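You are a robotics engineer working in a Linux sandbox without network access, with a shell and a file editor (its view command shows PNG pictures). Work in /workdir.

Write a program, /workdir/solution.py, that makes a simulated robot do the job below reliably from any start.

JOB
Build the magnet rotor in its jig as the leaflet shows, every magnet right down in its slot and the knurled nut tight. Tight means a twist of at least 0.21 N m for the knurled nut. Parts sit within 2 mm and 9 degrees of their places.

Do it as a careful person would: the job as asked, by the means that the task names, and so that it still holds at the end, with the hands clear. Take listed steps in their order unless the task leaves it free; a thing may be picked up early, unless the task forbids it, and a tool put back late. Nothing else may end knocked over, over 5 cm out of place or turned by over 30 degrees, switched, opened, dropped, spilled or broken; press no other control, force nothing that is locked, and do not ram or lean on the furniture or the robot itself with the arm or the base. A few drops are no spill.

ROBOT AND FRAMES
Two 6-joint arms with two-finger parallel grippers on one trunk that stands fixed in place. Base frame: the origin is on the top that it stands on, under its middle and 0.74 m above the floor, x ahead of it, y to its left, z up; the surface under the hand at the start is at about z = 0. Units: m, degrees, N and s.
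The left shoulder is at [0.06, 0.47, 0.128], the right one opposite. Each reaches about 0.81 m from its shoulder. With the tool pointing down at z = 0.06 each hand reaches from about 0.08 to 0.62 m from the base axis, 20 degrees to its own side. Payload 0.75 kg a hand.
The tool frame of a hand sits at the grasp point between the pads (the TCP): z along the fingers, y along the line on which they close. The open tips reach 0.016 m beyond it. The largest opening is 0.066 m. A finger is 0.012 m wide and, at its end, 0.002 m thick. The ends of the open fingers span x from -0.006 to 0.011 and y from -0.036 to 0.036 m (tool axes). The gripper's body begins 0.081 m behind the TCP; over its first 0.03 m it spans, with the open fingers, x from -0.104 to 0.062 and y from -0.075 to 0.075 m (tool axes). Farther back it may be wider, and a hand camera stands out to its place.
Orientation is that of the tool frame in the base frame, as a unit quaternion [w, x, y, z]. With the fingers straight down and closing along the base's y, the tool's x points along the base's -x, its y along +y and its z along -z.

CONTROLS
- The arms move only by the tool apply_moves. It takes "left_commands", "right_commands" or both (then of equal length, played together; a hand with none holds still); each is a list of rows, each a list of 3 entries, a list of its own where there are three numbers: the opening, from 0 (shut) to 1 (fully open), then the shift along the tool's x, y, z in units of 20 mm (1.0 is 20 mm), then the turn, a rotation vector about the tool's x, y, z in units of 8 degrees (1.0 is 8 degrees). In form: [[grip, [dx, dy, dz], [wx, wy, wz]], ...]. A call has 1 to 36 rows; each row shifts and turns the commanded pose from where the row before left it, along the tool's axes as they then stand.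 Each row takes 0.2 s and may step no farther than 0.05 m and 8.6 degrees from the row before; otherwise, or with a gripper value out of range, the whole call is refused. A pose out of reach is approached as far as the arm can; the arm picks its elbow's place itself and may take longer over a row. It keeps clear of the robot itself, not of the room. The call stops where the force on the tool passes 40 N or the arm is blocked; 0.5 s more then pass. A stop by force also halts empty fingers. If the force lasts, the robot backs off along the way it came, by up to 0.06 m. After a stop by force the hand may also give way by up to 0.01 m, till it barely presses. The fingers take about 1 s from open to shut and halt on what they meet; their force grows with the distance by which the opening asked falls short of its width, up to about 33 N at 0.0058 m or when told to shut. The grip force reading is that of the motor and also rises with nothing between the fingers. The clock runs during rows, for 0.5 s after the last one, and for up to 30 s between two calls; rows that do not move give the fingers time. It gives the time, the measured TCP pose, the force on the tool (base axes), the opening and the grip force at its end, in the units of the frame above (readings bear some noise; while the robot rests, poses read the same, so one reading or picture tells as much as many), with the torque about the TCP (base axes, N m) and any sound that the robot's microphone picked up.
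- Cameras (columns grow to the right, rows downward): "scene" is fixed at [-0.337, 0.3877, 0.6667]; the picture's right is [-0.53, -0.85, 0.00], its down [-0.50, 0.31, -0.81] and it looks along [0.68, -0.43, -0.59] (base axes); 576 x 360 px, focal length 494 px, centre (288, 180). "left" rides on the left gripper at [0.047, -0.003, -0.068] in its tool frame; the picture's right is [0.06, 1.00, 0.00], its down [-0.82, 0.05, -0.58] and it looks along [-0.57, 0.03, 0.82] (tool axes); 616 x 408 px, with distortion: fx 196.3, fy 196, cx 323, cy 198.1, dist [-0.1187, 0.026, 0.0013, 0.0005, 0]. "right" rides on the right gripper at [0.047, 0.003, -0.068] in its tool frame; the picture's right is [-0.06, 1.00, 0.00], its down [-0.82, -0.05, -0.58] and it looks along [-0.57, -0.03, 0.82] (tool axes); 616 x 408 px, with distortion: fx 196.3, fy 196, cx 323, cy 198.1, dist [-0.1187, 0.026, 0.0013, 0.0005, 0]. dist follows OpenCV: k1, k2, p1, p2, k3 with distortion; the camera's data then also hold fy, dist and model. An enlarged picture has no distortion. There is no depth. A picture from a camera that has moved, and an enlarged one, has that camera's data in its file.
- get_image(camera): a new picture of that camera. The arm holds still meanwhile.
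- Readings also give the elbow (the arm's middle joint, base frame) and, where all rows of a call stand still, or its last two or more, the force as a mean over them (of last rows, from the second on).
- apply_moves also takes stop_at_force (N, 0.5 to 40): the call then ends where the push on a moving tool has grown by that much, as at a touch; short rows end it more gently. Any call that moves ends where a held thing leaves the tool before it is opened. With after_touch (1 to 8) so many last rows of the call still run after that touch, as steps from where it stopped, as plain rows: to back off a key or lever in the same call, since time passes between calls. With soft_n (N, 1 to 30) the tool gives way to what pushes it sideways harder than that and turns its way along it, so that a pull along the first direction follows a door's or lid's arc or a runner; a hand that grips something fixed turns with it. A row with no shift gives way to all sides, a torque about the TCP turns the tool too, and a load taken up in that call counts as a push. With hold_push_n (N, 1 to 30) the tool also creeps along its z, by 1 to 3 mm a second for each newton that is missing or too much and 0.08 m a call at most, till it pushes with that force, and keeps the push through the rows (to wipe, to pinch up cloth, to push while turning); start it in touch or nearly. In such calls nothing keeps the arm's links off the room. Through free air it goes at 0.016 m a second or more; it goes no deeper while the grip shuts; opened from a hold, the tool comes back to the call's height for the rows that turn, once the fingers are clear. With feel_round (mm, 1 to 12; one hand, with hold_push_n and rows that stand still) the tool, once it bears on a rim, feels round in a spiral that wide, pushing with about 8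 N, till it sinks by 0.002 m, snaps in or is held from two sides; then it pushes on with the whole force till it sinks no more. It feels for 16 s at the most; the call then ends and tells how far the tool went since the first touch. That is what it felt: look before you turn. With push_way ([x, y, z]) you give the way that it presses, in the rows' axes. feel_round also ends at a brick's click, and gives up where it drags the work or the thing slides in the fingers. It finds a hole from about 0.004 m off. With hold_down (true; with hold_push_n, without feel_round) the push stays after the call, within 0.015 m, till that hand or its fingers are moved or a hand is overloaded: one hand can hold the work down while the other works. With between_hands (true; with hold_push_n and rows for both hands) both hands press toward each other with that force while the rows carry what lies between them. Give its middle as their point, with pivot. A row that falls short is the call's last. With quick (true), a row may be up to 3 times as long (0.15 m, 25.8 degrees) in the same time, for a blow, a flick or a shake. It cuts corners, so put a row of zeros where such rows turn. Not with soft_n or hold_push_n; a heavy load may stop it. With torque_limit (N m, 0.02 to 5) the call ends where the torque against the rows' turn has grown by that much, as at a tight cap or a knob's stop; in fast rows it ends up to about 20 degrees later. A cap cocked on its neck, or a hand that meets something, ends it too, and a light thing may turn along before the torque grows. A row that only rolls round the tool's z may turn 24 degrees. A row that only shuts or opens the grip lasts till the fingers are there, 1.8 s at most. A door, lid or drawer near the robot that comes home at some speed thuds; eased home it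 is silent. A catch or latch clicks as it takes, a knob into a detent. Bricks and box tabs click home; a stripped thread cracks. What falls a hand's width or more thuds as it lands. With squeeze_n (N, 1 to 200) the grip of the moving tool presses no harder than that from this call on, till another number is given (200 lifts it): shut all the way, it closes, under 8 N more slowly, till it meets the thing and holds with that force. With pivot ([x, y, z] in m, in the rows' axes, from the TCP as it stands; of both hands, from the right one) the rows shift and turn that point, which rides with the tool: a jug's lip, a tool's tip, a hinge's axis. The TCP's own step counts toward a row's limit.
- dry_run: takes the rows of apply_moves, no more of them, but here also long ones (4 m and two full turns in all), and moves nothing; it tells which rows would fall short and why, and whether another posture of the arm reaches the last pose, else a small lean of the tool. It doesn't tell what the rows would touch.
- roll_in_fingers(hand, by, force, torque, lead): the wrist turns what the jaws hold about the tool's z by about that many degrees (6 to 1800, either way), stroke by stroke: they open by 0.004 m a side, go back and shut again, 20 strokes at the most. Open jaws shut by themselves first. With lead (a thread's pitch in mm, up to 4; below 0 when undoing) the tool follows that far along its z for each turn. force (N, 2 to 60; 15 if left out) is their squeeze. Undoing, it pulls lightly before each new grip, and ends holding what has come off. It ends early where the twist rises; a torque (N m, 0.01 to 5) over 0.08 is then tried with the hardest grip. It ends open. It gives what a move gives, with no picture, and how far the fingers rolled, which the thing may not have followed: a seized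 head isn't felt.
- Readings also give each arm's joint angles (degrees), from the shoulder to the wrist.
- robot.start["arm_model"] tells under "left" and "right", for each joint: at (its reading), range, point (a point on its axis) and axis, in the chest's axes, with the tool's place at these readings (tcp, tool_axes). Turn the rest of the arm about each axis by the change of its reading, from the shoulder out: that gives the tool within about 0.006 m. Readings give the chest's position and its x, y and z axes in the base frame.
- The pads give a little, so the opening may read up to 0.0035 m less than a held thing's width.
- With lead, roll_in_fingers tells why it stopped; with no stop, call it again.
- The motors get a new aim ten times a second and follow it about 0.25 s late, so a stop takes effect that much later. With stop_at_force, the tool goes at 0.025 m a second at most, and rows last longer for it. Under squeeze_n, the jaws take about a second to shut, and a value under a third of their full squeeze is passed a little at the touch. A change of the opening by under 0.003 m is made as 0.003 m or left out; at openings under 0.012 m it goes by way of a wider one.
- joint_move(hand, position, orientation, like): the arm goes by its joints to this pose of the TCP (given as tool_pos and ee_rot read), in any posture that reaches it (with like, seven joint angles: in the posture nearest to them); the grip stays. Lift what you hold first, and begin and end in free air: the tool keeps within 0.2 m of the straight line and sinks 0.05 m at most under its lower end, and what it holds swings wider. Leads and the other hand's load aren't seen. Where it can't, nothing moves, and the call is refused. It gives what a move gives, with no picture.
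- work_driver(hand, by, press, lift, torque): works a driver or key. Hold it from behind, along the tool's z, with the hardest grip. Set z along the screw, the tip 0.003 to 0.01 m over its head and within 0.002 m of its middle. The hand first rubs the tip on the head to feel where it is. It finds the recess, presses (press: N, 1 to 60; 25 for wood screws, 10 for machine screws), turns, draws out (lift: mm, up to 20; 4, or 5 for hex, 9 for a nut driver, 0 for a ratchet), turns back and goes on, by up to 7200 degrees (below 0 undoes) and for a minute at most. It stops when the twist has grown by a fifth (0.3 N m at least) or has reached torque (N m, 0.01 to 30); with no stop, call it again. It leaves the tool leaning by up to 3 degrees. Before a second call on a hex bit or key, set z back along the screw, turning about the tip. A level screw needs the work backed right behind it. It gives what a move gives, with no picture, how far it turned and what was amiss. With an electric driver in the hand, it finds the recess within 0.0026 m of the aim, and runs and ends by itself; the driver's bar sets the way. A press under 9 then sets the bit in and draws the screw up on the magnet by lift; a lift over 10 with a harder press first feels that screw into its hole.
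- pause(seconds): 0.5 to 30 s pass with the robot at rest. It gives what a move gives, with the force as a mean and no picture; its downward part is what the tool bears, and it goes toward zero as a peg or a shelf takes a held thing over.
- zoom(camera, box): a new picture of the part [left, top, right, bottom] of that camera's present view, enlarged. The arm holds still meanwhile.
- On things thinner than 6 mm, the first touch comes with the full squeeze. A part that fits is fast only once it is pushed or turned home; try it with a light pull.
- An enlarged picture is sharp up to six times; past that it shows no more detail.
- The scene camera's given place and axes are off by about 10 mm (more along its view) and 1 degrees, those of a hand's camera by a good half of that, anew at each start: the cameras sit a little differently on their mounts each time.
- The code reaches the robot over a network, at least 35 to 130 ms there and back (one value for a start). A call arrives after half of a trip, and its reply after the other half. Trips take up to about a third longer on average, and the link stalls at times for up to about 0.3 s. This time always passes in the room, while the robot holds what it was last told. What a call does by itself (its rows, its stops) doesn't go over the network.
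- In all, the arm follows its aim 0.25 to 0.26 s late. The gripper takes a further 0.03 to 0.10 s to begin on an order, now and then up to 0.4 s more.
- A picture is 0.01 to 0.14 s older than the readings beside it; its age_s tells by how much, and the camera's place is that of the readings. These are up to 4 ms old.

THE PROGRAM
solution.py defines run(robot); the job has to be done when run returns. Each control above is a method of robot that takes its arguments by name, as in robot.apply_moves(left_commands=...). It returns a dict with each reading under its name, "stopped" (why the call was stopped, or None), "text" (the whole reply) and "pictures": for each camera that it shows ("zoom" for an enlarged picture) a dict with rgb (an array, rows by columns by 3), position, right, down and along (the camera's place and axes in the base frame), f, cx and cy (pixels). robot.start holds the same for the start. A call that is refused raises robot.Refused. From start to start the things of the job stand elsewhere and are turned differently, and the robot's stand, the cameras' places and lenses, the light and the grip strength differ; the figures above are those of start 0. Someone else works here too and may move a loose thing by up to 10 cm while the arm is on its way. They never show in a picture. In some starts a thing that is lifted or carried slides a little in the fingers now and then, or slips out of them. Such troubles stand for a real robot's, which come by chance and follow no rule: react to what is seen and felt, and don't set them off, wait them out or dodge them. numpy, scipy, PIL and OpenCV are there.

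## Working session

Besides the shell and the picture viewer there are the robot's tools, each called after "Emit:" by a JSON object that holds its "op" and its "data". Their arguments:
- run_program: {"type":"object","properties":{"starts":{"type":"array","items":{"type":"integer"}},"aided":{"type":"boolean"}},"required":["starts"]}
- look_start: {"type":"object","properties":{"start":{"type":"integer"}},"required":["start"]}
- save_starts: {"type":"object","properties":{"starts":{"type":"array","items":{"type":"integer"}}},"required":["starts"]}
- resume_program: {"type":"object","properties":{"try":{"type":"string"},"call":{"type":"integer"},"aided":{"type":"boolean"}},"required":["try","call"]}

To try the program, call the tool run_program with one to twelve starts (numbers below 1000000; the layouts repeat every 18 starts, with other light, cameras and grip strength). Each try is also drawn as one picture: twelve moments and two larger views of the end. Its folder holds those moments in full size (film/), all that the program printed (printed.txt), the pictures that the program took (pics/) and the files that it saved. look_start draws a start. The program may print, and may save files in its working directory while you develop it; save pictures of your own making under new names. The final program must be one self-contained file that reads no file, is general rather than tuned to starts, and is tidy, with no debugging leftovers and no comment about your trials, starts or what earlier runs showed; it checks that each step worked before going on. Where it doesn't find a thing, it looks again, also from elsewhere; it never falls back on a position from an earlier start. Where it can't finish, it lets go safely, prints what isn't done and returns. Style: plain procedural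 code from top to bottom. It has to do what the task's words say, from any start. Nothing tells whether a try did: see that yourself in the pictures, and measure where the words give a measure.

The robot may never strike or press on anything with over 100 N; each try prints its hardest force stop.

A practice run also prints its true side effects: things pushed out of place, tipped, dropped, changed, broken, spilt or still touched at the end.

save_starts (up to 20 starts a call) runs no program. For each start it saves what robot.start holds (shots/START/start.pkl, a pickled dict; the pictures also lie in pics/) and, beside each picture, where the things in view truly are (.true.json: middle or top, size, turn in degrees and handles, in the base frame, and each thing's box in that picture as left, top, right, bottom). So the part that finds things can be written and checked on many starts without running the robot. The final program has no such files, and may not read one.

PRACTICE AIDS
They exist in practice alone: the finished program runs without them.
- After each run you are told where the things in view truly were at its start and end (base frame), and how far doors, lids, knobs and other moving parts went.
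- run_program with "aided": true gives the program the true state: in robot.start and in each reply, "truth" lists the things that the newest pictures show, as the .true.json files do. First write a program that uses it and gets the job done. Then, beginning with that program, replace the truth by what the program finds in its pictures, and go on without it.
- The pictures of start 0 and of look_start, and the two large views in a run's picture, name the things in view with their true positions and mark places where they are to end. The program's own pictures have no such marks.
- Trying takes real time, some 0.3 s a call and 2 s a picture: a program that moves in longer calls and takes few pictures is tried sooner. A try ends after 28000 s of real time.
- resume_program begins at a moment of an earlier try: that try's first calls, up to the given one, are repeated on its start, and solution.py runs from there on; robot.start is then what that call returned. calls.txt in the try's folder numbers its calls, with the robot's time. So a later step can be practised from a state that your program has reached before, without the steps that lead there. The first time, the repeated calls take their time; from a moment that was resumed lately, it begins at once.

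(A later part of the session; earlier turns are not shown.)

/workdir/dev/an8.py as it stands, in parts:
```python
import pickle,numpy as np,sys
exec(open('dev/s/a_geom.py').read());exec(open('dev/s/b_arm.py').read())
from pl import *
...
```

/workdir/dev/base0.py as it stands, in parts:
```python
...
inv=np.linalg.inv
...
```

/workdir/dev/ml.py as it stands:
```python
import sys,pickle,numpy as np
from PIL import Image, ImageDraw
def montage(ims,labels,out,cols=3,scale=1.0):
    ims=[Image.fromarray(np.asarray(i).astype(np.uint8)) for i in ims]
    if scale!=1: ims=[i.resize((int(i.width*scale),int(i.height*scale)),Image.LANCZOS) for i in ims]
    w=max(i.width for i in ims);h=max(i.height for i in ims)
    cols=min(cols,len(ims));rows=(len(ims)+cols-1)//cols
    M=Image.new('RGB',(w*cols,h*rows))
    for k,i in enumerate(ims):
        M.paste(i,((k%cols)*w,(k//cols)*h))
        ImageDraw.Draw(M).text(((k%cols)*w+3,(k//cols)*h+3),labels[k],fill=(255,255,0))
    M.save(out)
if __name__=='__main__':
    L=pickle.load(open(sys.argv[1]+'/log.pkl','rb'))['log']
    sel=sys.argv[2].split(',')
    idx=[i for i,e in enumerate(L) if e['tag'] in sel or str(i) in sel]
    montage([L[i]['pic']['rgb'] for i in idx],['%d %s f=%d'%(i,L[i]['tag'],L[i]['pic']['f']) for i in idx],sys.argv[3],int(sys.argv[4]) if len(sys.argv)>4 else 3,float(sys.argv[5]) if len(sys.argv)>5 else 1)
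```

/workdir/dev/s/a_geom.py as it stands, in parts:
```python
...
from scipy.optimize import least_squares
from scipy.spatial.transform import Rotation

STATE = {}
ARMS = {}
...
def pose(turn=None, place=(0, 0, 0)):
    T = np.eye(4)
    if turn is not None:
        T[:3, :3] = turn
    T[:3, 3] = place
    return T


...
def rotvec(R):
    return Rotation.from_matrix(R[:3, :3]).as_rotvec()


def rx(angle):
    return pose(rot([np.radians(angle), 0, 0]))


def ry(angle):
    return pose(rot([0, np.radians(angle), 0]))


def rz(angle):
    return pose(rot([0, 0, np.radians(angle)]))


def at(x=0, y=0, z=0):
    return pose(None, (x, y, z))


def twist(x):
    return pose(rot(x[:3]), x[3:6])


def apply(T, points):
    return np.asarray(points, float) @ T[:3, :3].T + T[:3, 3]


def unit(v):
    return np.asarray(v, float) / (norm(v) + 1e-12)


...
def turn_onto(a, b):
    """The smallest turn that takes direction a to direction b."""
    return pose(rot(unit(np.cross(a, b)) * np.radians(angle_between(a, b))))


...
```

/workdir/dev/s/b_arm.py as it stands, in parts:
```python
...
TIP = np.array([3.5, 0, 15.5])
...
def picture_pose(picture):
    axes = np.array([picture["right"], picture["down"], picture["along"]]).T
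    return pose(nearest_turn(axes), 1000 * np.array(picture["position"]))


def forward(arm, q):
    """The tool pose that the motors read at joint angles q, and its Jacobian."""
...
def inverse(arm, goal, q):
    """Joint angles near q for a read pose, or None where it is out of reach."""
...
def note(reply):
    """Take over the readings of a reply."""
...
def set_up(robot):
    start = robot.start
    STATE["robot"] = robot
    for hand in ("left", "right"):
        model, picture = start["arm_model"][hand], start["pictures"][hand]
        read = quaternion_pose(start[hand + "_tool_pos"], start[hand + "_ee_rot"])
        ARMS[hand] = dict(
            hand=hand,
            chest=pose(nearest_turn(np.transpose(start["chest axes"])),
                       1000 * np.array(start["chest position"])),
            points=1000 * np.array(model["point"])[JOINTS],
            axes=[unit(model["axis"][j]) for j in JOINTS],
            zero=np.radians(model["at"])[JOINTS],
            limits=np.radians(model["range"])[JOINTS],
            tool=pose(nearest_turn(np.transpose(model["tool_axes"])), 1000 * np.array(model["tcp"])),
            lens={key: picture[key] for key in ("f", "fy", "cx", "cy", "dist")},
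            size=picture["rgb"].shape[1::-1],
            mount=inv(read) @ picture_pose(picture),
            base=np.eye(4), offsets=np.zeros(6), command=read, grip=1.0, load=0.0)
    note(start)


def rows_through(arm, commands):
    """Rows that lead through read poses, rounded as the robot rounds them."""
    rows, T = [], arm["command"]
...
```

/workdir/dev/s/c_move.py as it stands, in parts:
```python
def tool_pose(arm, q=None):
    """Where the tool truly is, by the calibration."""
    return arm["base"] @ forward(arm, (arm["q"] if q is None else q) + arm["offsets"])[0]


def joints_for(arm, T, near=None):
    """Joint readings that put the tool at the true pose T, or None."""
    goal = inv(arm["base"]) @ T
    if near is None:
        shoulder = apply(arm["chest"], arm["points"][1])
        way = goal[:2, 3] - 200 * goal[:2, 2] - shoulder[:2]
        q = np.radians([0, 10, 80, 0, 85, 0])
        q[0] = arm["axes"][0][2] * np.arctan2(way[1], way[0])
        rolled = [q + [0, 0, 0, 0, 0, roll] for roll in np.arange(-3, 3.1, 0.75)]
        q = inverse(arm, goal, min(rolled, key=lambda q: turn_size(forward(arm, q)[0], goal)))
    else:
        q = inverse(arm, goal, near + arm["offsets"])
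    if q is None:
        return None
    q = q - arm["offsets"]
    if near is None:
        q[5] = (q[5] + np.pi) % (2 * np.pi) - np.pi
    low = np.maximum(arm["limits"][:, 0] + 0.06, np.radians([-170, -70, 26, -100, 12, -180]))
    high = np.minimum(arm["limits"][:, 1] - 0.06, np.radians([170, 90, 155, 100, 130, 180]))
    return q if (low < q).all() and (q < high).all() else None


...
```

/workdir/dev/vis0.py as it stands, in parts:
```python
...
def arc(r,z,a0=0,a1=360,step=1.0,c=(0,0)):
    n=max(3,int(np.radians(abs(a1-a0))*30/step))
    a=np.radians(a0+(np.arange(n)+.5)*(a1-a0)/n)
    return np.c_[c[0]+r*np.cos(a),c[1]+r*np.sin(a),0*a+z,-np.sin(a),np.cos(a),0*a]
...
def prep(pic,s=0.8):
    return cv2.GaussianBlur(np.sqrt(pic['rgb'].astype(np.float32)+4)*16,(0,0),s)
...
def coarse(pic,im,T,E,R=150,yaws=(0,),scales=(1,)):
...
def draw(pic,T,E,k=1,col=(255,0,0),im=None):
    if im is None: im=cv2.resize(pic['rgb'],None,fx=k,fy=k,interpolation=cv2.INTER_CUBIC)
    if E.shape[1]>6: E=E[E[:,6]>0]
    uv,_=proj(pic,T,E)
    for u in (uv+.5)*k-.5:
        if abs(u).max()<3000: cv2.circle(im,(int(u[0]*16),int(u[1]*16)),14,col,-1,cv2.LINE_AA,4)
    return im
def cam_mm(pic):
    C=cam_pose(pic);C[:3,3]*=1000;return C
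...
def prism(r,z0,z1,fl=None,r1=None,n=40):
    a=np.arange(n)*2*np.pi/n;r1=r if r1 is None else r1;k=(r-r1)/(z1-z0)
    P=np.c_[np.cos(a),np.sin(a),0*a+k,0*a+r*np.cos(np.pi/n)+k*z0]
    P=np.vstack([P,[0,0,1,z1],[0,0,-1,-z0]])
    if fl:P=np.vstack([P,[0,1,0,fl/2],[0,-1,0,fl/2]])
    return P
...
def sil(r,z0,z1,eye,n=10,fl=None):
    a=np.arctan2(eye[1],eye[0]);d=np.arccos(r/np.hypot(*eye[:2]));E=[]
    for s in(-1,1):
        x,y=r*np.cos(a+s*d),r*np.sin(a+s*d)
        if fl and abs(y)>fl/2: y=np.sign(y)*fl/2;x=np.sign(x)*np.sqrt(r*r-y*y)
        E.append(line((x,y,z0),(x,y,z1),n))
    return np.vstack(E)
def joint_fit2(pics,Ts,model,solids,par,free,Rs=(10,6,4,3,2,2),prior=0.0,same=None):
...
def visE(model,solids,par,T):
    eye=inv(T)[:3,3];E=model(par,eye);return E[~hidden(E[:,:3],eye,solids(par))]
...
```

```bash
cd /workdir/dev; python ml.py ../runs/004_start0 0,2,4,6,7,8,9,10,11,12,18,22,28,36,38,42 ../m1.png 4 0.7; python -c "
import pickle
L=pickle.load(open('../runs/004_start0/log.pkl','rb'))['log']
print([(i,e['tag'],e['pic']['rgb'].shape) for i,e in enumerate(L)][:5]); print({k:v for k,v in L[0]['pic'].items() if k!='rgb'})"; cat ../shots/0/pics/000_left.true.json | head -50
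```

```text
[(0, 'core', (411, 616, 3)), (1, 'core', (411, 616, 3)), (2, 'core', (411, 616, 3)), (3, 'core', (411, 616, 3)), (4, 'plate', (411, 616, 3))]
{'position': array([0.4339, 0.2643, 0.1949]), 'right': array([-0.0545,  0.998 ,  0.0314]), 'down': array([0.9667, 0.0448, 0.2521]), 'along': array([ 0.2502,  0.0441, -0.9672]), 'f': 772.1, 'cx': 316.3, 'cy': 411.0, 'age_s': 0.042}
{"time_s": 0.0, "things": [{"name": "rotor shaft", "centre": [0.216, -0.08, 0.042], "size": [0.022, 0.022, 0.084], "yaw": -101.0, "tilt": 0, "foot_top_z": [0.0, 0.084], "box": [-473, -360, 69, -24]}, {"name": "brass end plate", "centre": [0.35, 0.309, 0.018], "size": [0.058, 0.058, 0.004], "yaw": -90.0, "tilt": 0, "foot_top_z": [0.016, 0.02], "box": [391, 70, 441, 123]}, {"name": "brass end plate", "centre": [0.35, 0.221, 0.018], "size": [0.058, 0.058, 0.004], "yaw": -90.0, "tilt": 0, "foot_top_z": [0.016, 0.02], "box": [321, 71, 370, 122]}, {"name": "slotted rotor core", "centre": [0.436, 0.269, 0.015], "size": [0.058, 0.058, 0.03], "yaw": -115.0, "tilt": 0, "foot_top_z": [0.0, 0.03], "box": [355, 139, 401, 185]}, {"name": "wide magnet", "centre": [0.343, -0.109, 0.019], "size": [0.019, 0.005, 0.03], "yaw": -90.0, "tilt": 0, "foot_top_z": [0.004, 0.034], "box": [90, 107, 119, 113]}, {"name": "wide magnet", "centre": [0.343, -0.153, 0.019], "size": [0.019, 0.005, 0.03], "yaw": -90.0, "tilt": 0, "foot_top_z": [0.004, 0.034], "box": [59, 109, 91, 114]}, {"name": "wide magnet", "centre": [0.343, -0.197, 0.019], "size": [0.019, 0.005, 0.03], "yaw": -90.0, "tilt": 0, "foot_top_z": [0.004, 0.034], "box": [21, 108, 60, 115]}, {"name": "wide magnet", "centre": [0.343, -0.241, 0.019], "size": [0.019, 0.005, 0.03], "yaw": -90.0, "tilt": 0, "foot_top_z": [0.004, 0.034], "box": [-25, 103, 28, 115]}, {"name":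 "narrow magnet", "centre": [0.283, -0.109, 0.019], "size": [0.013, 0.005, 0.03], "yaw": -90.0, "tilt": 0, "foot_top_z": [0.004, 0.034], "box": [47, 46, 88, 60]}, {"name": "narrow magnet", "centre": [0.283, -0.153, 0.019], "size": [0.013, 0.005, 0.03], "yaw": -90.0, "tilt": 0, "foot_top_z": [0.004, 0.034], "box": [-5, 40, 50, 59]}, {"name": "narrow magnet", "centre": [0.283, -0.197, 0.019], "size": [0.013, 0.005, 0.03], "yaw": -90.0, "tilt": 0, "foot_top_z": [0.004, 0.034], "box": [-75, 29, 5, 54]}, {"name": "narrow magnet", "centre": [0.283, -0.241, 0.019], "size": [0.013, 0.005, 0.03], "yaw": -90.0, "tilt": 0, "foot_top_z": [0.004, 0.034], "box": [-166, 11, -56, 45]}, {"name": "knurled nut", "centre": [0.266, 0.314, 0.008], "size": [0.03, 0.03, 0.016], "yaw": 48.0, "tilt": 180, "foot_top_z": [0.0, 0.016], "box": [411, -1, 444, 37]}, {"name": "leaflet", "centre": [0.552, -0.047, 0.133], "size": [0.42, 0.193, 0.265], "yaw": -74.0, "tilt": 0, "foot_top_z": [0.0, 0.265], "box": [-156, 139, 320, 529]}]}
```

View /workdir/m1.png

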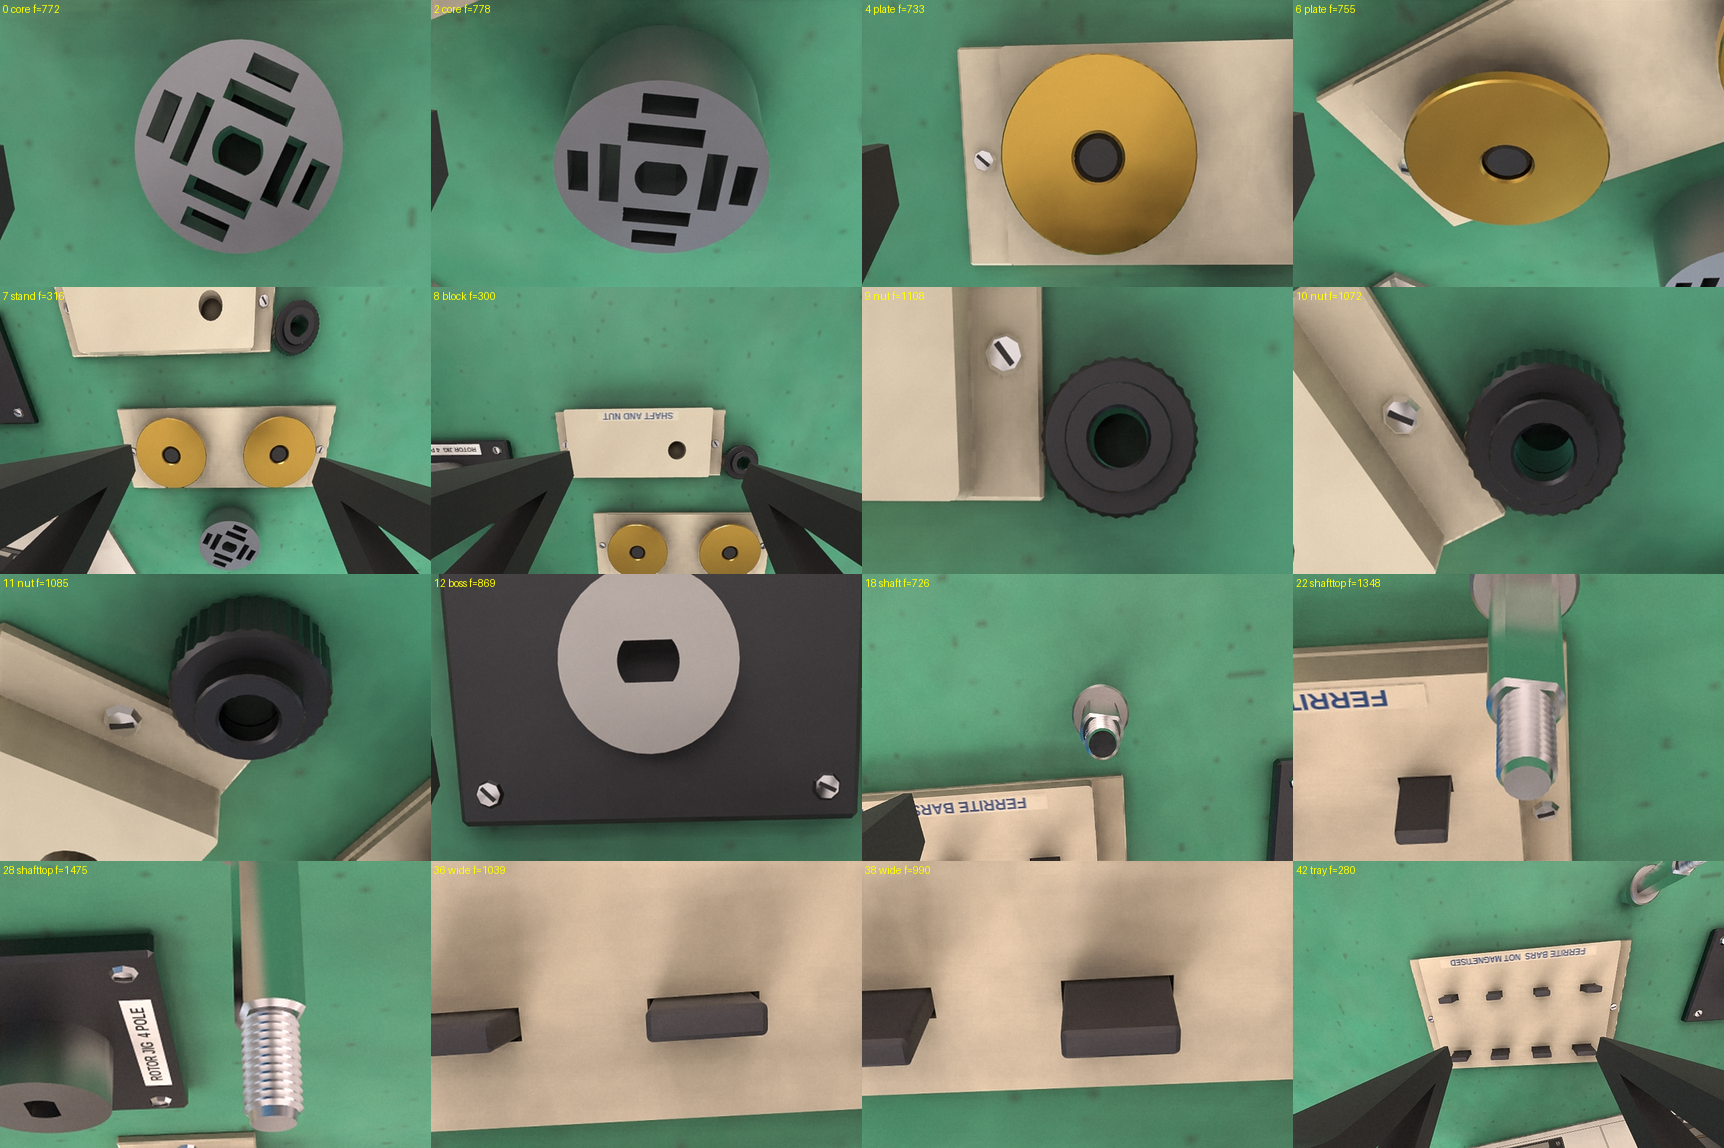

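```bash
cd /workdir/dev; cat > meas5.py <<'EOF'
from vis0 import *
from ml import montage
np.set_printoptions(linewidth=200,suppress=True,formatter={'float':'{:7.2f}'.format})
L=pickle.load(open('../runs/004_start0/log.pkl','rb'))['log']
ims=[]
for i in (4,5,6,9,10,11,37,38,39):
    im=L[i]['pic']['rgb'].astype(float)
    ims.append((255*(im/255)**.55).astype(np.uint8))
montage(ims,['']*9,'../m1.png',3,1)
EOF
python meas5.py
```

```text
(no output)
```

View /workdir/m1.png

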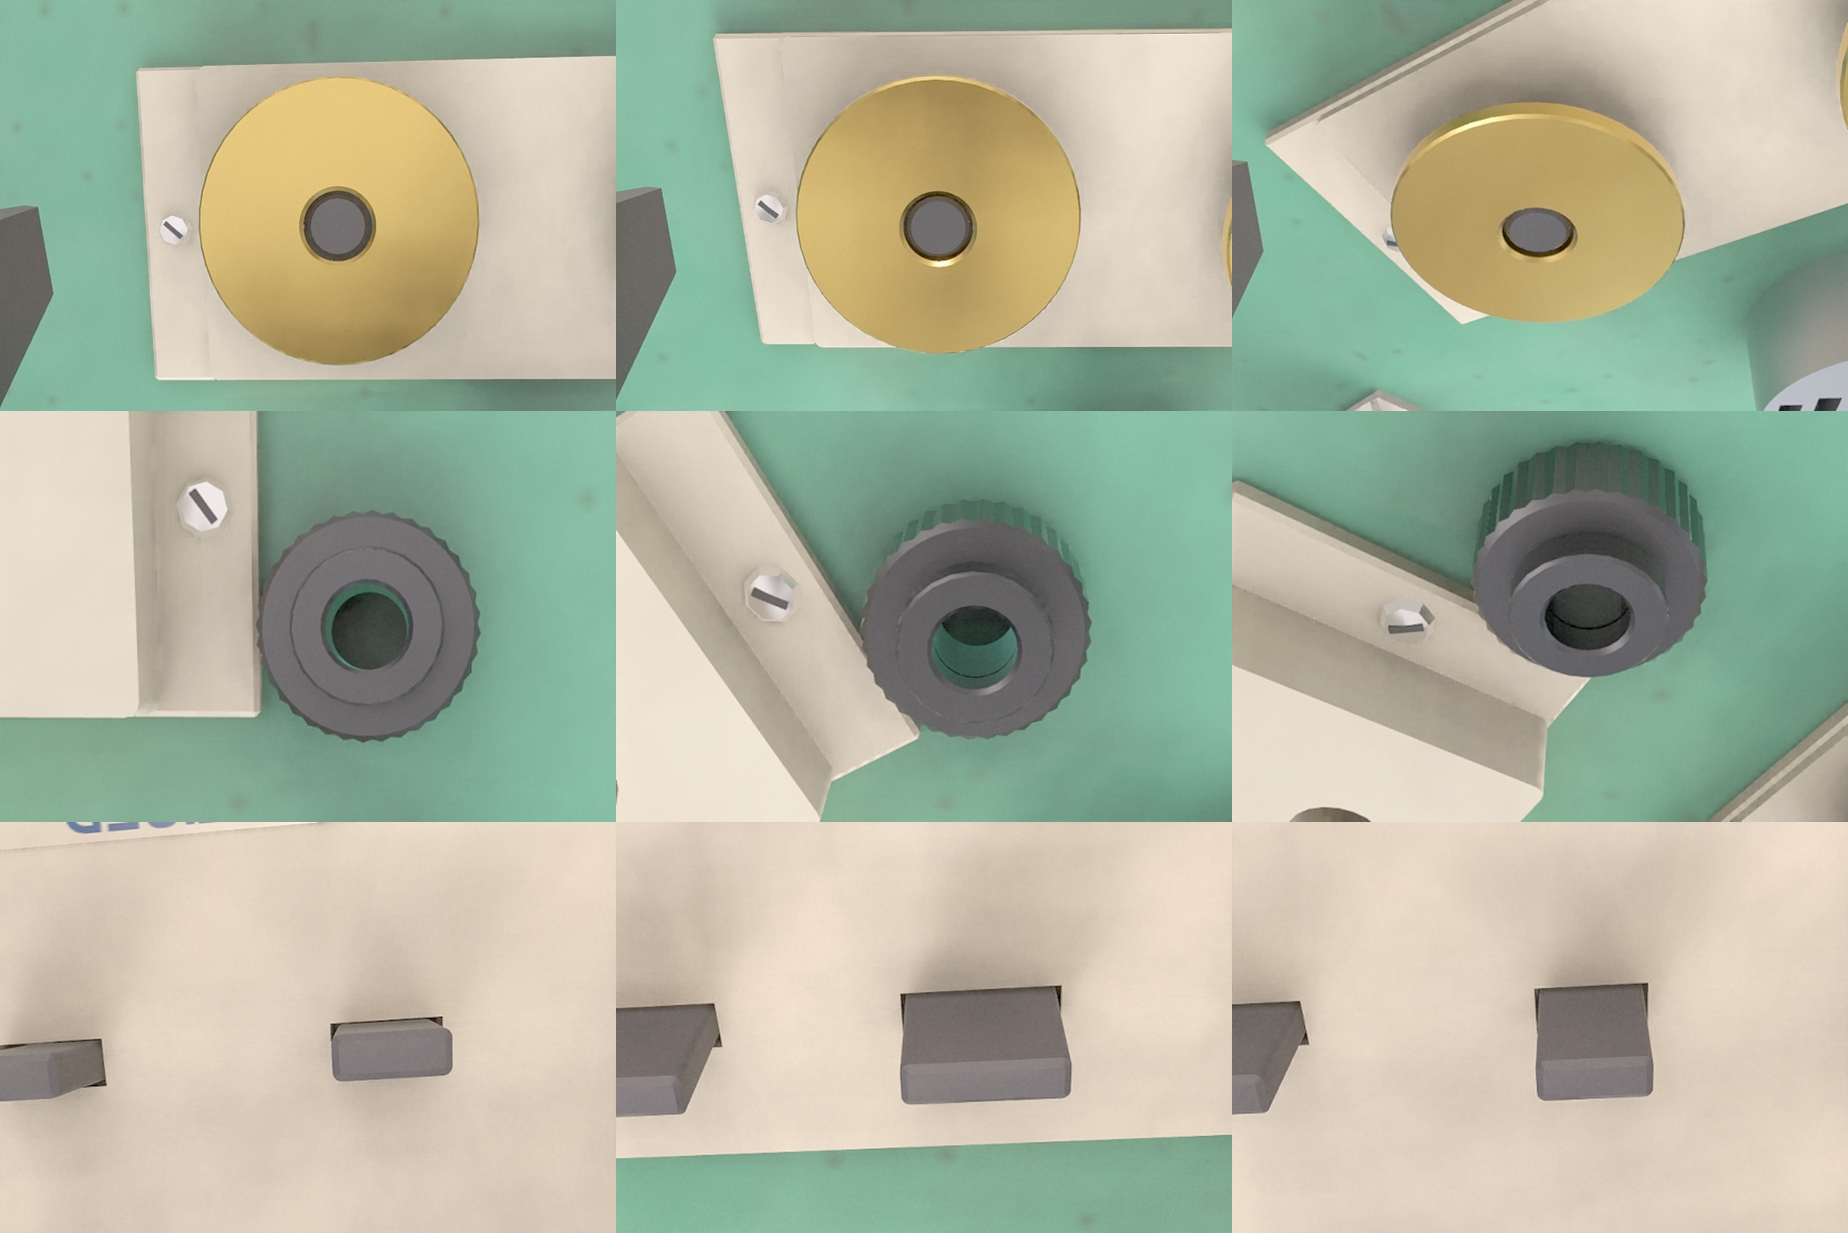

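```bash
cd /workdir/dev; cat > meas5.py <<'EOF'
from vis0 import *
from ml import montage
np.set_printoptions(linewidth=200,suppress=True,formatter={'float':'{:7.2f}'.format})
L=pickle.load(open('../runs/004_start0/log.pkl','rb'))['log']
ims=[]
def do(idx,W,model,solids,par,free,prior=0,Rs=(10,6,4,3,2,2,2)):
    pics=[L[i]['pic'] for i in idx];Ts=[]
    for p in pics:
        T=inv(cam_mm(p))@W
        Ts.append(coarse(p,prep(p),T,visE(model,solids,par,T),scales=np.arange(.86,1.12,.015),R=150))
    Ts,par=joint_fit2(pics,Ts,model,solids,par,[],Rs=(10,6,4),prior=prior)
    Ts,par=joint_fit2(pics,Ts,model,solids,par,free,Rs=Rs,prior=prior)
    for p,T in zip(pics,Ts):
        q=dict(p,rgb=(255*(p['rgb']/255)**.6).astype(np.uint8));ims.append(draw(q,T,visE(model,solids,par,T)))
def side(r,z,eye,near):
    a=np.degrees(np.arctan2(eye[1],eye[0]))+(0 if near else 180)
    return arc(r,z,a-70,a+70,2)
plate=lambda p,eye:np.vstack([side(29,p['b'],eye,1),side(29-p['c'],4,eye,0),arc(p['h'],4,step=4)])
do((5,6),pose(None,[350,309,16]),plate,lambda p:[],dict(b=.4,c=.4,h=7.8),['b','c','h'],prior=30)
nut=lambda p,eye:np.vstack([arc(14.8,p['k'],step=2),arc(14.8,0,step=2),arc(p['c'],p['t'],step=3),arc(p['h'],p['t'],step=4),sil(14.9,0,p['k'],eye)])
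do((9,10,11),pose(None,[266,314,0]),nut,lambda p:[prism(14.7,0,p['k']),prism(p['c'],0,p['t'])],dict(k=10,c=9.5,t=16,h=5.6),['k','c','t','h'],prior=100)
montage(ims,['']*9,'../m1.png',3,1)
for i in range(36,42):print(i,L[i]['tag'],cam_mm(L[i]['pic'])[:3,3])
EOF
python meas5.py; cat meas3.py | head -40
```

```text
med res 0.831 {}
med res 0.667 {'b': 0.07, 'c': 2.26, 'h': 8.04}
med res 1.046 {}
med res 0.545 {'k': 9.21, 'c': 9.83, 't': 14.31, 'h': 5.36}
36 wide [ 339.10 -196.60  162.00]
37 narrow [ 283.60 -196.10  152.20]
38 wide [ 294.60 -195.90  143.80]
39 narrow [ 233.40 -194.40  146.00]
40 wide [ 288.50 -256.50  128.20]
41 narrow [ 228.90 -258.80  128.20]
from vis0 import *
from ml import montage
L=pickle.load(open('../runs/004_start0/log.pkl','rb'))['log']
def shaft(p,eye):
    return np.vstack([dd(p['rt'],p['ft'],0),sil(p['rt'],0,p['z1'],eye,10,p['ft']),arc(11,p['z1'],step=3),arc(11,p['z2']-p['c2'],step=3),arc(11-p['c2'],p['z2'],step=3),
      sil(11,p['z1'],p['z2']-1,eye,6),sil(p['rb'],p['z2'],p['z3']-1,eye,16,p['fb']),dd(p['rb'],p['fb'],p['z3']),sil(p['rth'],p['z3']+2,81,eye,16),arc(p['rtop'],84,step=5),arc(p['rc'],p['zc'],step=5)])
def solids(p): return [prism(p['rt'],0,p['z1'],p['ft']),prism(11,p['z1'],p['z2']-p['c2']),prism(11,p['z2']-p['c2'],p['z2'],r1=11-p['c2']),prism(p['rb'],p['z2'],p['z3'],p['fb']),prism(p['rth']-.3,p['z3'],p['zc']),prism(p['rc'],p['zc'],84,r1=p['rtop'])]
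par=dict(rt=6.8,ft=8.5,z1=18,z2=26,c2=.8,rb=6.8,fb=10.3,z3=63.5,rth=4.9,rtop=3.7,rc=4.3,zc=82)
W=pose(Rz(-101),[216,-80,0])
pics=[L[i]['pic'] for i in range(18,36,3)]
Ts=[]
for p in pics:
    T=inv(cam_mm(p))@W
    Ts.append(coarse(p,prep(p),T,visE(shaft,solids,par,T),scales=(.9,.93,.96,1)))
Ts,par=joint_fit2(pics,Ts,shaft,solids,par,[],Rs=(10,8,6),prior=30)
Ts,par=joint_fit2(pics,Ts,shaft,solids,par,list(par),Rs=(8,6,5,4,3,2),prior=10)
pics=[L[i]['pic'] for i in range(18,36)];same=[i//3 for i in range(18)]
Ts,par=joint_fit2(pics,Ts,shaft,solids,par,list(par),Rs=(4,4,3,3,2,2),prior=10,same=same)
ims=[draw(p,Ts[k],visE(shaft,solids,par,Ts[k]))[:,220:520] for p,k in zip(pics,same)]
for p,T in zip(pics[::3],Ts):
    D=cam_mm(p)@T;print(D[:3,3].round(1),np.degrees(rotvec(D[:3,:3]@W[:3,:3].T)).round(2))
montage([ims[i] for i in range(18) if i%3],['']*18,'../m1.png',6,1)/workdir/dev/vis0.py:122: RuntimeWarning: invalid value encountered in arccos
  a=np.arctan2(eye[1],eye[0]);d=np.arccos(r/np.hypot(*eye[:2]));E=[]
```

View /workdir/m1.png

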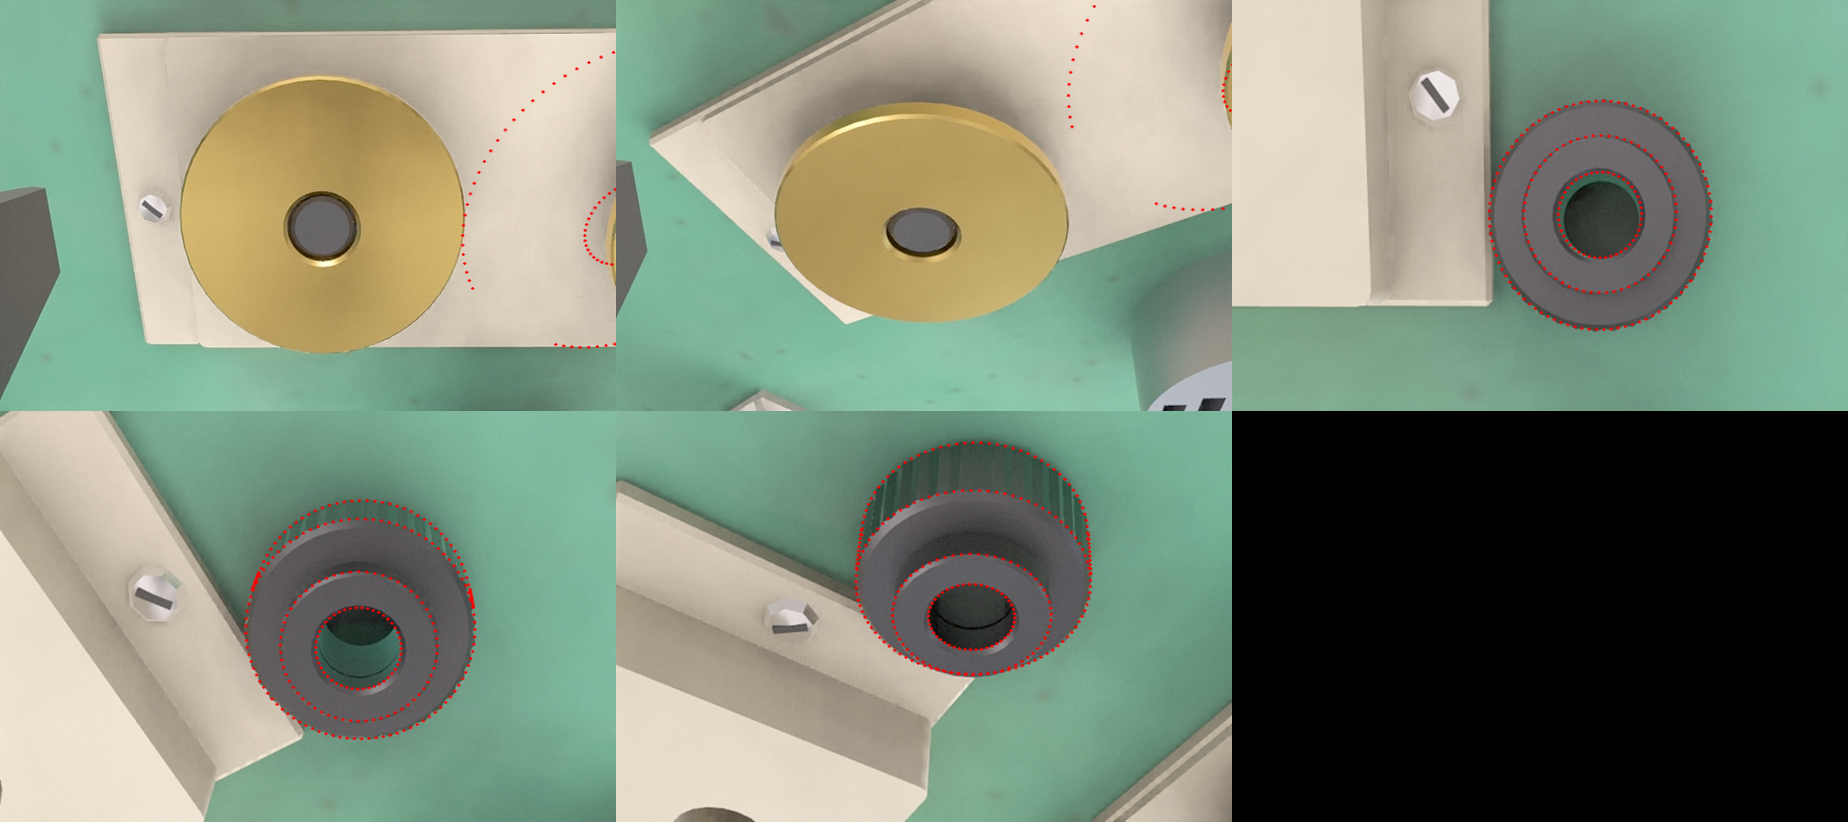

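```bash
cd /workdir/dev/s; cat > d_shapes.py <<'EOF'

# ---------------------------------------------------------------- shapes
# An edge is a row of a point and a direction; a solid is rows of bounding planes.

def ring(radius, z, count=40):
    a = (np.arange(count) + 0.5) * 2 * np.pi / count
    c, s = np.cos(a), np.sin(a)
    return np.c_[radius * c, radius * s, 0 * a + z, -s, c, 0 * a]


def line(p, q, count=10):
    p, q = np.array(p, float), np.array(q, float)
    shares = np.linspace(0.1, 0.9, count)[:, None]
    return np.c_[p + shares * (q - p), np.tile(unit(q - p), (count, 1))]


def placed(T, edges):
    return np.c_[apply(T, edges[:, :3]), edges[:, 3:] @ T[:3, :3].T]


def rectangle(x, y, length, width, z, count=6):
    corners = [(x + a * length / 2, y + b * width / 2, z) for a, b in ((1, -1), (1, 1), (-1, 1), (-1, -1))]
    return np.vstack([line(corners[i - 1], corners[i], count) for i in range(4)])


def double_d(radius, flats, z):
    arcs, x = ring(radius, z, 36), np.sqrt(radius ** 2 - flats ** 2 / 4)
    lines = [line((x, y, z), (-x, y, z), 8) for y in (flats / 2, -flats / 2)]
    return np.vstack([arcs[abs(arcs[:, 1]) < 0.45 * flats]] + lines)


def flanks(radius, low, high, eye, count=10, flats=1e3):
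    """The two lines that bound an upright cylinder as seen from the eye."""
    towards = np.arctan2(eye[1], eye[0])
    spread = np.arccos(min(1, radius / norm(eye[:2])))
    lines = []
    for a in (towards - spread, towards + spread):
        y = np.clip(radius * np.sin(a), -flats / 2, flats / 2)
        x = np.sign(np.cos(a)) * np.sqrt(radius ** 2 - y ** 2)
        lines.append(line((x, y, low), (x, y, high), count))
    return np.vstack(lines)


def outline(corners, eye, step=1.0):
    """The edges that bound a convex body as seen from the eye."""
    rays = (corners - eye) @ turn_onto([0, 0, 1], corners.mean(0) - eye)[:3, :3]
    hull = corners[cv2.convexHull(np.float32(1000 * rays[:, :2] / rays[:, 2:]), returnPoints=False)[:, 0]]
    return np.vstack([line(p, q, int(norm(p - q) / step))
                      for p, q in zip(hull, np.roll(hull, 1, 0)) if norm(p - q) > 2 * step])


def drum(radius, low, high, flats=None):
    around = ring(1, 0, 24)
    planes = [np.c_[around[:, :3], np.full(24, 0.99 * radius)], [[0, 0, 1, high], [0, 0, -1, -low]]]
    return np.vstack(planes + ([[[0, 1, 0, flats / 2], [0, -1, 0, flats / 2]]] if flats else []))


def solid(corners):
    return np.unique(np.round(ConvexHull(corners).equations * [1, 1, 1, -1], 5), axis=0)


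def corners_of(xs, ys, zs):
    return np.array([(x, y, z) for x in xs for y in ys for z in zs], float)


def moved(T, solids):
    return [np.c_[s[:, :3] @ T[:3, :3].T, s[:, 3] + s[:, :3] @ T[:3, :3].T @ T[:3, 3]] for s in solids]


def hidden(points, eye, solids):
    """Which points lie behind or within one of the solids."""
    behind = np.zeros(len(points), bool)
    for planes in solids:
        slope = (eye - points) @ planes[:, :3].T + 1e-9
        meet = (planes[:, 3] - 0.06 - points @ planes[:, :3].T) / slope
        behind |= np.where(slope < 0, meet, 0).max(1).clip(0) < np.where(slope > 0, meet, 1).min(1).clip(max=1)
    return behind


def jig_edges(eye):
    return np.vstack([ring(21, 28, 80), double_d(7.16, 9.2, 28), rectangle(0, 0, 110, 80, 6.3, 20),
                      rectangle(0, -32, 62.1, 9.2, 8.3, 10)])


def shaft_edges(eye):
    return np.vstack([double_d(7.03, 9.1, 0), flanks(7.03, 0, 20, eye, 10, 9.1), ring(11, 20), ring(11, 26.55),
                      flanks(11, 20, 26.5, eye, 4), flanks(6.9, 28, 64, eye, 16, 10.67),
                      double_d(6.9, 10.67, 64.2), flanks(4.97, 66, 82, eye), ring(3.77, 84, 24)])


def plate_edges(eye):
    rim = np.vstack([ring(29, 0.4, 64), ring(29, 3.6, 64)])
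    near = rim[:, :2] @ eye[:2] > 29 ** 2
    return np.vstack([rim[near == ((rim[:, 2] < 2) == (eye[2] > 2))], ring(7.25, 3.3 if eye[2] > 2 else 0.7, 24)])


def core_edges(eye):
    slots = np.vstack([rectangle(14, 0, 5.35, 19.35, 0, 4), rectangle(22.5, 0, 5.35, 13.35, 0, 4)])
    face = np.vstack([placed(rz(a), slots) for a in (0, 90, 180, 270)] + [double_d(7.1, 10.85, 0)])
    return np.vstack([placed(at(z=30 * (eye[2] > 15)), face), ring(29, 0, 64), ring(29, 30, 64),
                      flanks(29, 0, 30, eye)])


def nut_edges(eye):
    return np.vstack([ring(14.8, 6.6, 60), ring(14.8, 15.4, 60), ring(9.9, 0.4), flanks(14.9, 7, 15, eye, 6),
                      flanks(10, 0.5, 6, eye, 4), ring(5.3, 16 * (eye[2] > 8), 30)])


def magnet_shape(name, width):
    corners = np.vstack([corners_of((-x, x), (-y, y), (15 - z, 15 + z)) for x, y, z in
                         np.array([width / 2, 2.4, 15]) - 0.6 * (1 - np.eye(3))])
    return dict(name=name, height=30, radius=20, width=width, solids=[solid(corners)],
                edges=lambda eye: outline(corners, eye, 0.8))


def finger_shape(width):
    """The fingers in the frame of their tips, at this opening."""
    y = width / 2 - 0.05
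    upper, lower, outer = np.array([[5.05, y, 0], [-5.05, y, 0], [5.05, y + 1.6, 0]])
    edges = np.vstack([line(upper, lower, 24), line(lower, lower + 22 * np.array([-0.345, 0.1, -1]), 30),
                       line(outer, outer + 12 * np.array([0.21, 0.46, -1]), 30), line(upper, outer, 3)])
    wedge = np.vstack([corners_of((-5.4, 5.4), (y - 0.3, y + 2), [0.3]),
                       corners_of((-27, 18), (y + 5.7, y + 31), [-60])])
    both = np.vstack([edges, edges * [1, -1, 1, 1, -1, 1]])
    return dict(edges=lambda eye: both, solids=[], wedges=[solid(wedge), solid(wedge * [1, -1, 1])])


JIG = dict(name="jig", height=28, radius=70, edges=jig_edges, solids=[drum(21, 8, 28)])
SHAFT = dict(name="shaft", height=84, radius=46, edges=shaft_edges,
             solids=[drum(7.03, 0, 20, 9.1), drum(11, 20, 26.55), drum(6.9, 26, 64.2, 10.67), drum(4.7, 64, 83)])
PLATE = dict(name="plate", height=4, radius=31, edges=plate_edges, solids=[drum(28.5, 0, 4)] * 0)
CORE = dict(name="core", height=30, radius=34, edges=core_edges, solids=[drum(29, 0, 30)])
NUT = dict(name="nut", height=16, radius=18, edges=nut_edges, solids=[drum(14.7, 6.6, 15.4), drum(9.9, 0.4, 7)])
WIDE = magnet_shape("wide magnet", 18.9)
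NARROW = magnet_shape("narrow magnet", 12.9)

EOF
sed -i 's/solids=\[drum(28.5, 0, 4)\] \* 0/solids=[]/' d_shapes.py
sed -i 's/^from scipy.spatial.transform import Rotation/from scipy.spatial import ConvexHull\nfrom scipy.spatial.transform import Rotation/' a_geom.py
cat > e_vision.py <<'EOF'

# ---------------------------------------------------------------- measuring in pictures

def view_of(picture, camera):
    rgb = picture["rgb"]
    image = cv2.GaussianBlur(16 * np.sqrt(np.float32(rgb) + 4), (0, 0), 0.8)
    return dict(rgb=rgb, image=image, f=picture["f"], middle=np.array([picture["cx"], picture["cy"]]) - 0.5,
                camera=camera, covers=[])


def look(arm, point, radius):
    """An enlarged picture of what lies round a point."""
    lens, size = arm["lens"], np.array(arm["size"])
    ball = np.vstack([placed(turn, ring(radius, 0, 12))[:, :3] for turn in (rx(0), rx(90), ry(90))])
    ball += apply(inv(tool_pose(arm) @ arm["mount"]), point)
    ball[:, 2] = np.maximum(ball[:, 2], 0.55 * norm(ball[:, :2], axis=1) + 1)
    matrix = np.array([[lens["f"], 0, lens["cx"]], [0, lens["fy"], lens["cy"]], [0, 0, 1]])
    pixels = cv2.projectPoints(ball, np.zeros(3), np.zeros(3), matrix, np.array(lens["dist"], float))[0][:, 0]
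    low = np.clip(pixels.min(0), 0, size - 40)
    box = np.r_[low, np.clip(pixels.max(0), low + 40, size)]
    picture = STATE["robot"].zoom(camera=arm["hand"], box=[int(n) for n in box])["pictures"]["zoom"]
    q = inverse(arm, picture_pose(picture) @ inv(arm["read_mount"]), arm["q"])
    if q is not None and abs(q - arm["q"]).max() < 0.02:
        arm["q"] = q
    view = view_of(picture, tool_pose(arm) @ arm["mount"])
    view.update(q=arm["q"], covers=moved(tip_pose(arm), finger_shape(arm["width"])["wedges"]))
    return view


def look_at(arm, shape, T, margin=6):
    return look(arm, middle_of(shape, T), shape["radius"] + margin)


def middle_of(shape, T):
    return apply(T, [0, 0, shape["height"] / 2])


def project(view, T, edges):
    """The pixels of edge points and the edges' normals in the picture."""
    edges = placed(inv(view["camera"]) @ T, edges)
    rays = edges[:, :2] / np.maximum(edges[:, 2:3], 1)
    along = edges[:, 3:5] - rays * edges[:, 5:]
    along /= norm(along, axis=1)[:, None] + 1e-12
    return rays * view["f"] + view["middle"], np.c_[along[:, 1], -along[:, 0]]


def in_picture(view, pixels):
    return ((pixels > 3) & (pixels < np.array(view["rgb"].shape[1::-1]) - 4)).all(1)


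def seen_edges(view, shape, T):
    eye = apply(inv(T), view["camera"][:3, 3])
    edges = shape["edges"](eye)
    return edges[~hidden(edges[:, :3], eye, shape["solids"] + moved(inv(T), view["covers"]))]


def nearest_edges(view, pixels, normals, reach):
    """How far along each normal the picture shows an edge, and whether it shows one."""
    steps = np.arange(-reach - 1, reach + 1.01, 0.5)
    profile = 0
    for aside in (-1.5, 0, 1.5):
        grid = np.float32((pixels + aside * normals[:, ::-1] * [1, -1])[:, None] + steps[:, None] * normals[:, None])
        profile += cv2.remap(view["image"], grid, None, cv2.INTER_LINEAR, borderMode=cv2.BORDER_REPLICATE) / 3
    slope, steps = norm(profile[:, 2:] - profile[:, :-2], axis=2), steps[2:-2]
    before, here, after = slope[:, :-2], slope[:, 1:-1], slope[:, 2:]
    merit = np.where((here >= before) & (here > after), here * np.exp(-(steps / reach) ** 2), 0)
    best = np.arange(len(pixels)), merit.argmax(1)
    bend = np.minimum(before[best] - 2 * here[best] + after[best], -1e-6)
    offsets = steps[best[1]] + np.clip(0.25 * (before[best] - after[best]) / bend, -0.5, 0.5)
    return offsets, (merit[best] > 0) & (here[best] > 2.5)


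def fit(views, shape, T, spread, expected=None, reaches=(10, 7, 5, 3, 2, 2)):
    """Move a shape from T onto its edges; gives the pose and the share of edges that match.

    spread tells how far it may lie from the expected pose: three turns, then three shifts, in its own axes.
    """
    expected = T if expected is None else expected
    stiffness = np.diag(1 / np.r_[np.radians(spread[:3]), spread[3:]] ** 2)
    for reach in reaches:
        rows, misses, count = [np.zeros((0, 6))], [np.zeros(0)], 0
        for view in views:
            edges = seen_edges(view, shape, T)
            pixels, normals = project(view, T, edges)
            inside = in_picture(view, pixels)
            if inside.any():
                offsets, found = nearest_edges(view, pixels[inside], normals[inside], reach)
                points, normals = edges[inside][found, :3], normals[inside][found]
                local = inv(view["camera"]) @ T
                rays = apply(local, points)
                pull = np.c_[normals, -(normals * rays[:, :2]).sum(1) / rays[:, 2]] * view["f"] / rays[:, 2:]
                pull = pull @ local[:3, :3]
                rows.append(np.c_[np.cross(points, pull), pull])
                misses.append(offsets[found])
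                count += inside.sum()
        J, misses, x = np.vstack(rows), np.concatenate(misses), np.zeros(6)
        away = inv(expected) @ T
        away = np.r_[rotvec(away), away[:3, 3]]
        for _ in range(6):
            weights = 1 / (1 + ((misses - J @ x) / max(0.6, reach / 4)) ** 2)
            x = np.linalg.solve(J.T @ (J * weights[:, None]) + stiffness, J.T @ (weights * misses) - stiffness @ away)
        T = T @ twist(x)
    return T, (abs(misses - J @ x) < 1).sum() / max(count, 30)


def edge_maps(view, shrink):
    """For eight directions, how clearly each pixel of the shrunken picture lies on such an edge."""
    if shrink not in view:
        small = cv2.resize(view["image"], None, fx=1 / shrink, fy=1 / shrink, interpolation=cv2.INTER_AREA)
        small = cv2.GaussianBlur(small, (0, 0), 0.8)
        gx, gy = cv2.Sobel(small, -1, 1, 0), cv2.Sobel(small, -1, 0, 1)
        slopes = np.array([norm(gx * np.float32(np.cos(a)) + gy * np.float32(np.sin(a)), axis=2)
                           for a in np.arange(8) * np.pi / 8])
        view[shrink] = (slopes - np.roll(slopes, 4, 0)) / (slopes.max(0) + 25)
    return view[shrink]


def match(view, shape, T, reach, shrink):
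    """The score of a shape's edges for each shift of up to reach pixels of the shrunken picture."""
    pixels, normals = project(view, T, seen_edges(view, shape, T))
    maps, total = edge_maps(view, shrink), np.zeros((2 * reach + 1, 2 * reach + 1), np.float32)
    directions = np.int32(np.round(np.arctan2(normals[:, 1], normals[:, 0]) * 8 / np.pi)) % 8
    corners = np.int32(np.round(np.clip((pixels + 0.5) / shrink - 0.5, -1e4, 1e4))) - reach
    for (x, y), direction in zip(corners.tolist(), directions.tolist()):
        part = maps[direction, max(y, 0):max(y + 2 * reach + 1, 0), max(x, 0):max(x + 2 * reach + 1, 0)]
        total[max(-y, 0):max(-y, 0) + part.shape[0], max(-x, 0):max(-x, 0) + part.shape[1]] += part
    return total / max(len(pixels), 20)


def snap(view, shape, poses, reach, level=False, shrink=3):
    """The best of some poses, shifted by up to reach across the line of sight (or level), and its score."""
    best, camera = (poses[0], -1), view["camera"]
    for T in poses:
        middle = apply(T, [0, 0, shape.get("height", 0) / 2])
        ray = apply(inv(camera), middle)
        if ray[2] < 20:
            continue
        pixels = int(reach * view["f"] / ray[2] / shrink) + 1
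        scores = match(view, shape, T, pixels, shrink)
        row, column = np.unravel_index(scores.argmax(), scores.shape)
        if scores[row, column] > best[1]:
            way = camera[:3, :3] @ (ray + np.array([column - pixels, row - pixels, 0]) * shrink * ray[2] / view["f"])
            if level and way[2] < -1:
                way = way * (middle[2] - camera[2, 3]) / way[2]
            best = at(*(camera[:3, 3] + way - middle)) @ T, scores[row, column]
    return best


def at_depths(view, T, shares):
    """A pose at several distances along its line of sight."""
    return [at(*(T[:3, 3] - view["camera"][:3, 3]) * share) @ T for share in shares]

EOF
python - <<'EOF'
import re
s=open('b_arm.py').read()
s=s.replace("""            mount=inv(read) @ picture_pose(picture),
""","")
s=s.replace("""    note(start)
""","""    note(start)
    for hand, arm in ARMS.items():
        arm["mount"] = inv(forward(arm, arm["q"])[0]) @ picture_pose(start["pictures"][hand])
        arm["read_mount"], arm["tips"] = arm["mount"], at(*TIP)
""")
s=s.replace("model, picture = start","model, picture = start")
open('b_arm.py','w').write(s)
s=open('c_move.py').read()
s=s.replace('''def joints_for(''','''def tip_pose(arm):
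    return tool_pose(arm) @ arm["tips"]


def joints_for(''')
open('c_move.py','w').write(s)
EOF
cat > ../dbg.py <<'EOF'
import pickle
def draw(view,shape,T,gamma=.7,col=(255,0,0),im=None):
    if im is None: im=np.ascontiguousarray((255*(view['rgb']/255)**gamma).astype(np.uint8))
    uv,_=project(view,T,seen_edges(view,shape,T))
    for u in uv:
        if abs(u).max()<3000: cv2.circle(im,(int(u[0]*16),int(u[1]*16)),14,col,-1,cv2.LINE_AA,4)
    return im
np.set_printoptions(linewidth=200,suppress=True,formatter={'float':'{:6.2f}'.format})
def six(T): return np.r_[np.degrees(rotvec(T)),T[:3,3]]
EOF
cd ..; cat > lib.py <<'EOF'
import glob,os
_d=os.path.dirname(os.path.abspath(__file__))
exec(''.join(open(f).read() for f in sorted(glob.glob(_d+'/s/*.py'))+[_d+'/dbg.py']))
from ml import montage
EOF
cat > t1.py <<'EOF'
from lib import *
import time
L=pickle.load(open('../runs/004_start0/log.pkl','rb'))['log'];ims=[]
for idx,shape,W in (((0,2),CORE,at(436,269,0)@rz(-115)),((5,6),PLATE,at(350,221,16)),((9,10,11),NUT,at(266,314,16)@rx(180)),((18,21,27),SHAFT,at(216,-80,0)@rz(-101)),((38,40),WIDE,at(343,-197,4)@rz(90))):
    for i in idx:
        p=L[i]['pic'];v=view_of(p,picture_pose(p));t=time.time()
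        if shape is WIDE:v['covers']=[solid(corners_of((200,400),(-300,0),(-10,14.6)))]
        T,s=snap(v,shape,at_depths(v,W,np.arange(-.14,.1,.02)),20);t1=time.time()
        T,sh=fit([v],shape,T,[3,3,5,20,20,20]);print(i,shape['name'],'%.2f %.2f'%(s,sh),six(inv(W)@T),'%.2f %.2f'%(t1-t,time.time()-t1));ims.append(draw(v,shape,T))
montage(ims,['']*20,'../m1.png',4,.7)
EOF
python t1.py
```

```text
0 core 0.61 1.00 [  0.35   5.33   3.87  -6.53  -3.25   9.88] 0.03 0.01
2 core 0.59 0.97 [  1.65   2.00   3.41  -2.78  -7.06  11.26] 0.03 0.01
5 plate 0.77 0.84 [  2.60  -1.30  -0.00  -2.85   1.65  10.52] 0.01 0.01
6 plate 0.74 0.94 [ -0.41  -2.16   0.00  -6.99   2.60   9.39] 0.01 0.01
9 nut 0.53 0.48 [  1.45   2.66  -3.84  -0.65  -7.13  -9.86] 0.02 0.01
10 nut 0.48 0.54 [  1.02   4.10   0.00  -1.39  -7.28 -11.68] 0.02 0.01
11 nut 0.60 0.54 [  0.50   1.46   0.00  -2.74 -15.34  -7.15] 0.02 0.01
18 shaft 0.46 0.92 [ -3.63   0.80   0.76  -7.96  -7.62  12.75] 0.02 0.01
21 shaft 0.48 0.59 [  0.86   0.02   1.88  -2.30  -1.84   3.35] 0.02 0.01
27 shaft 0.54 0.93 [ -1.48   0.59  -0.09   3.79  -7.24  10.08] 0.03 0.01
38 wide magnet 0.62 0.70 [  5.95  -0.91   0.40   6.93   4.61   8.52] 0.02 0.01
40 wide magnet 0.82 0.77 [  3.41   0.63   0.03   0.46   9.15   8.42] 0.02 0.01
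```

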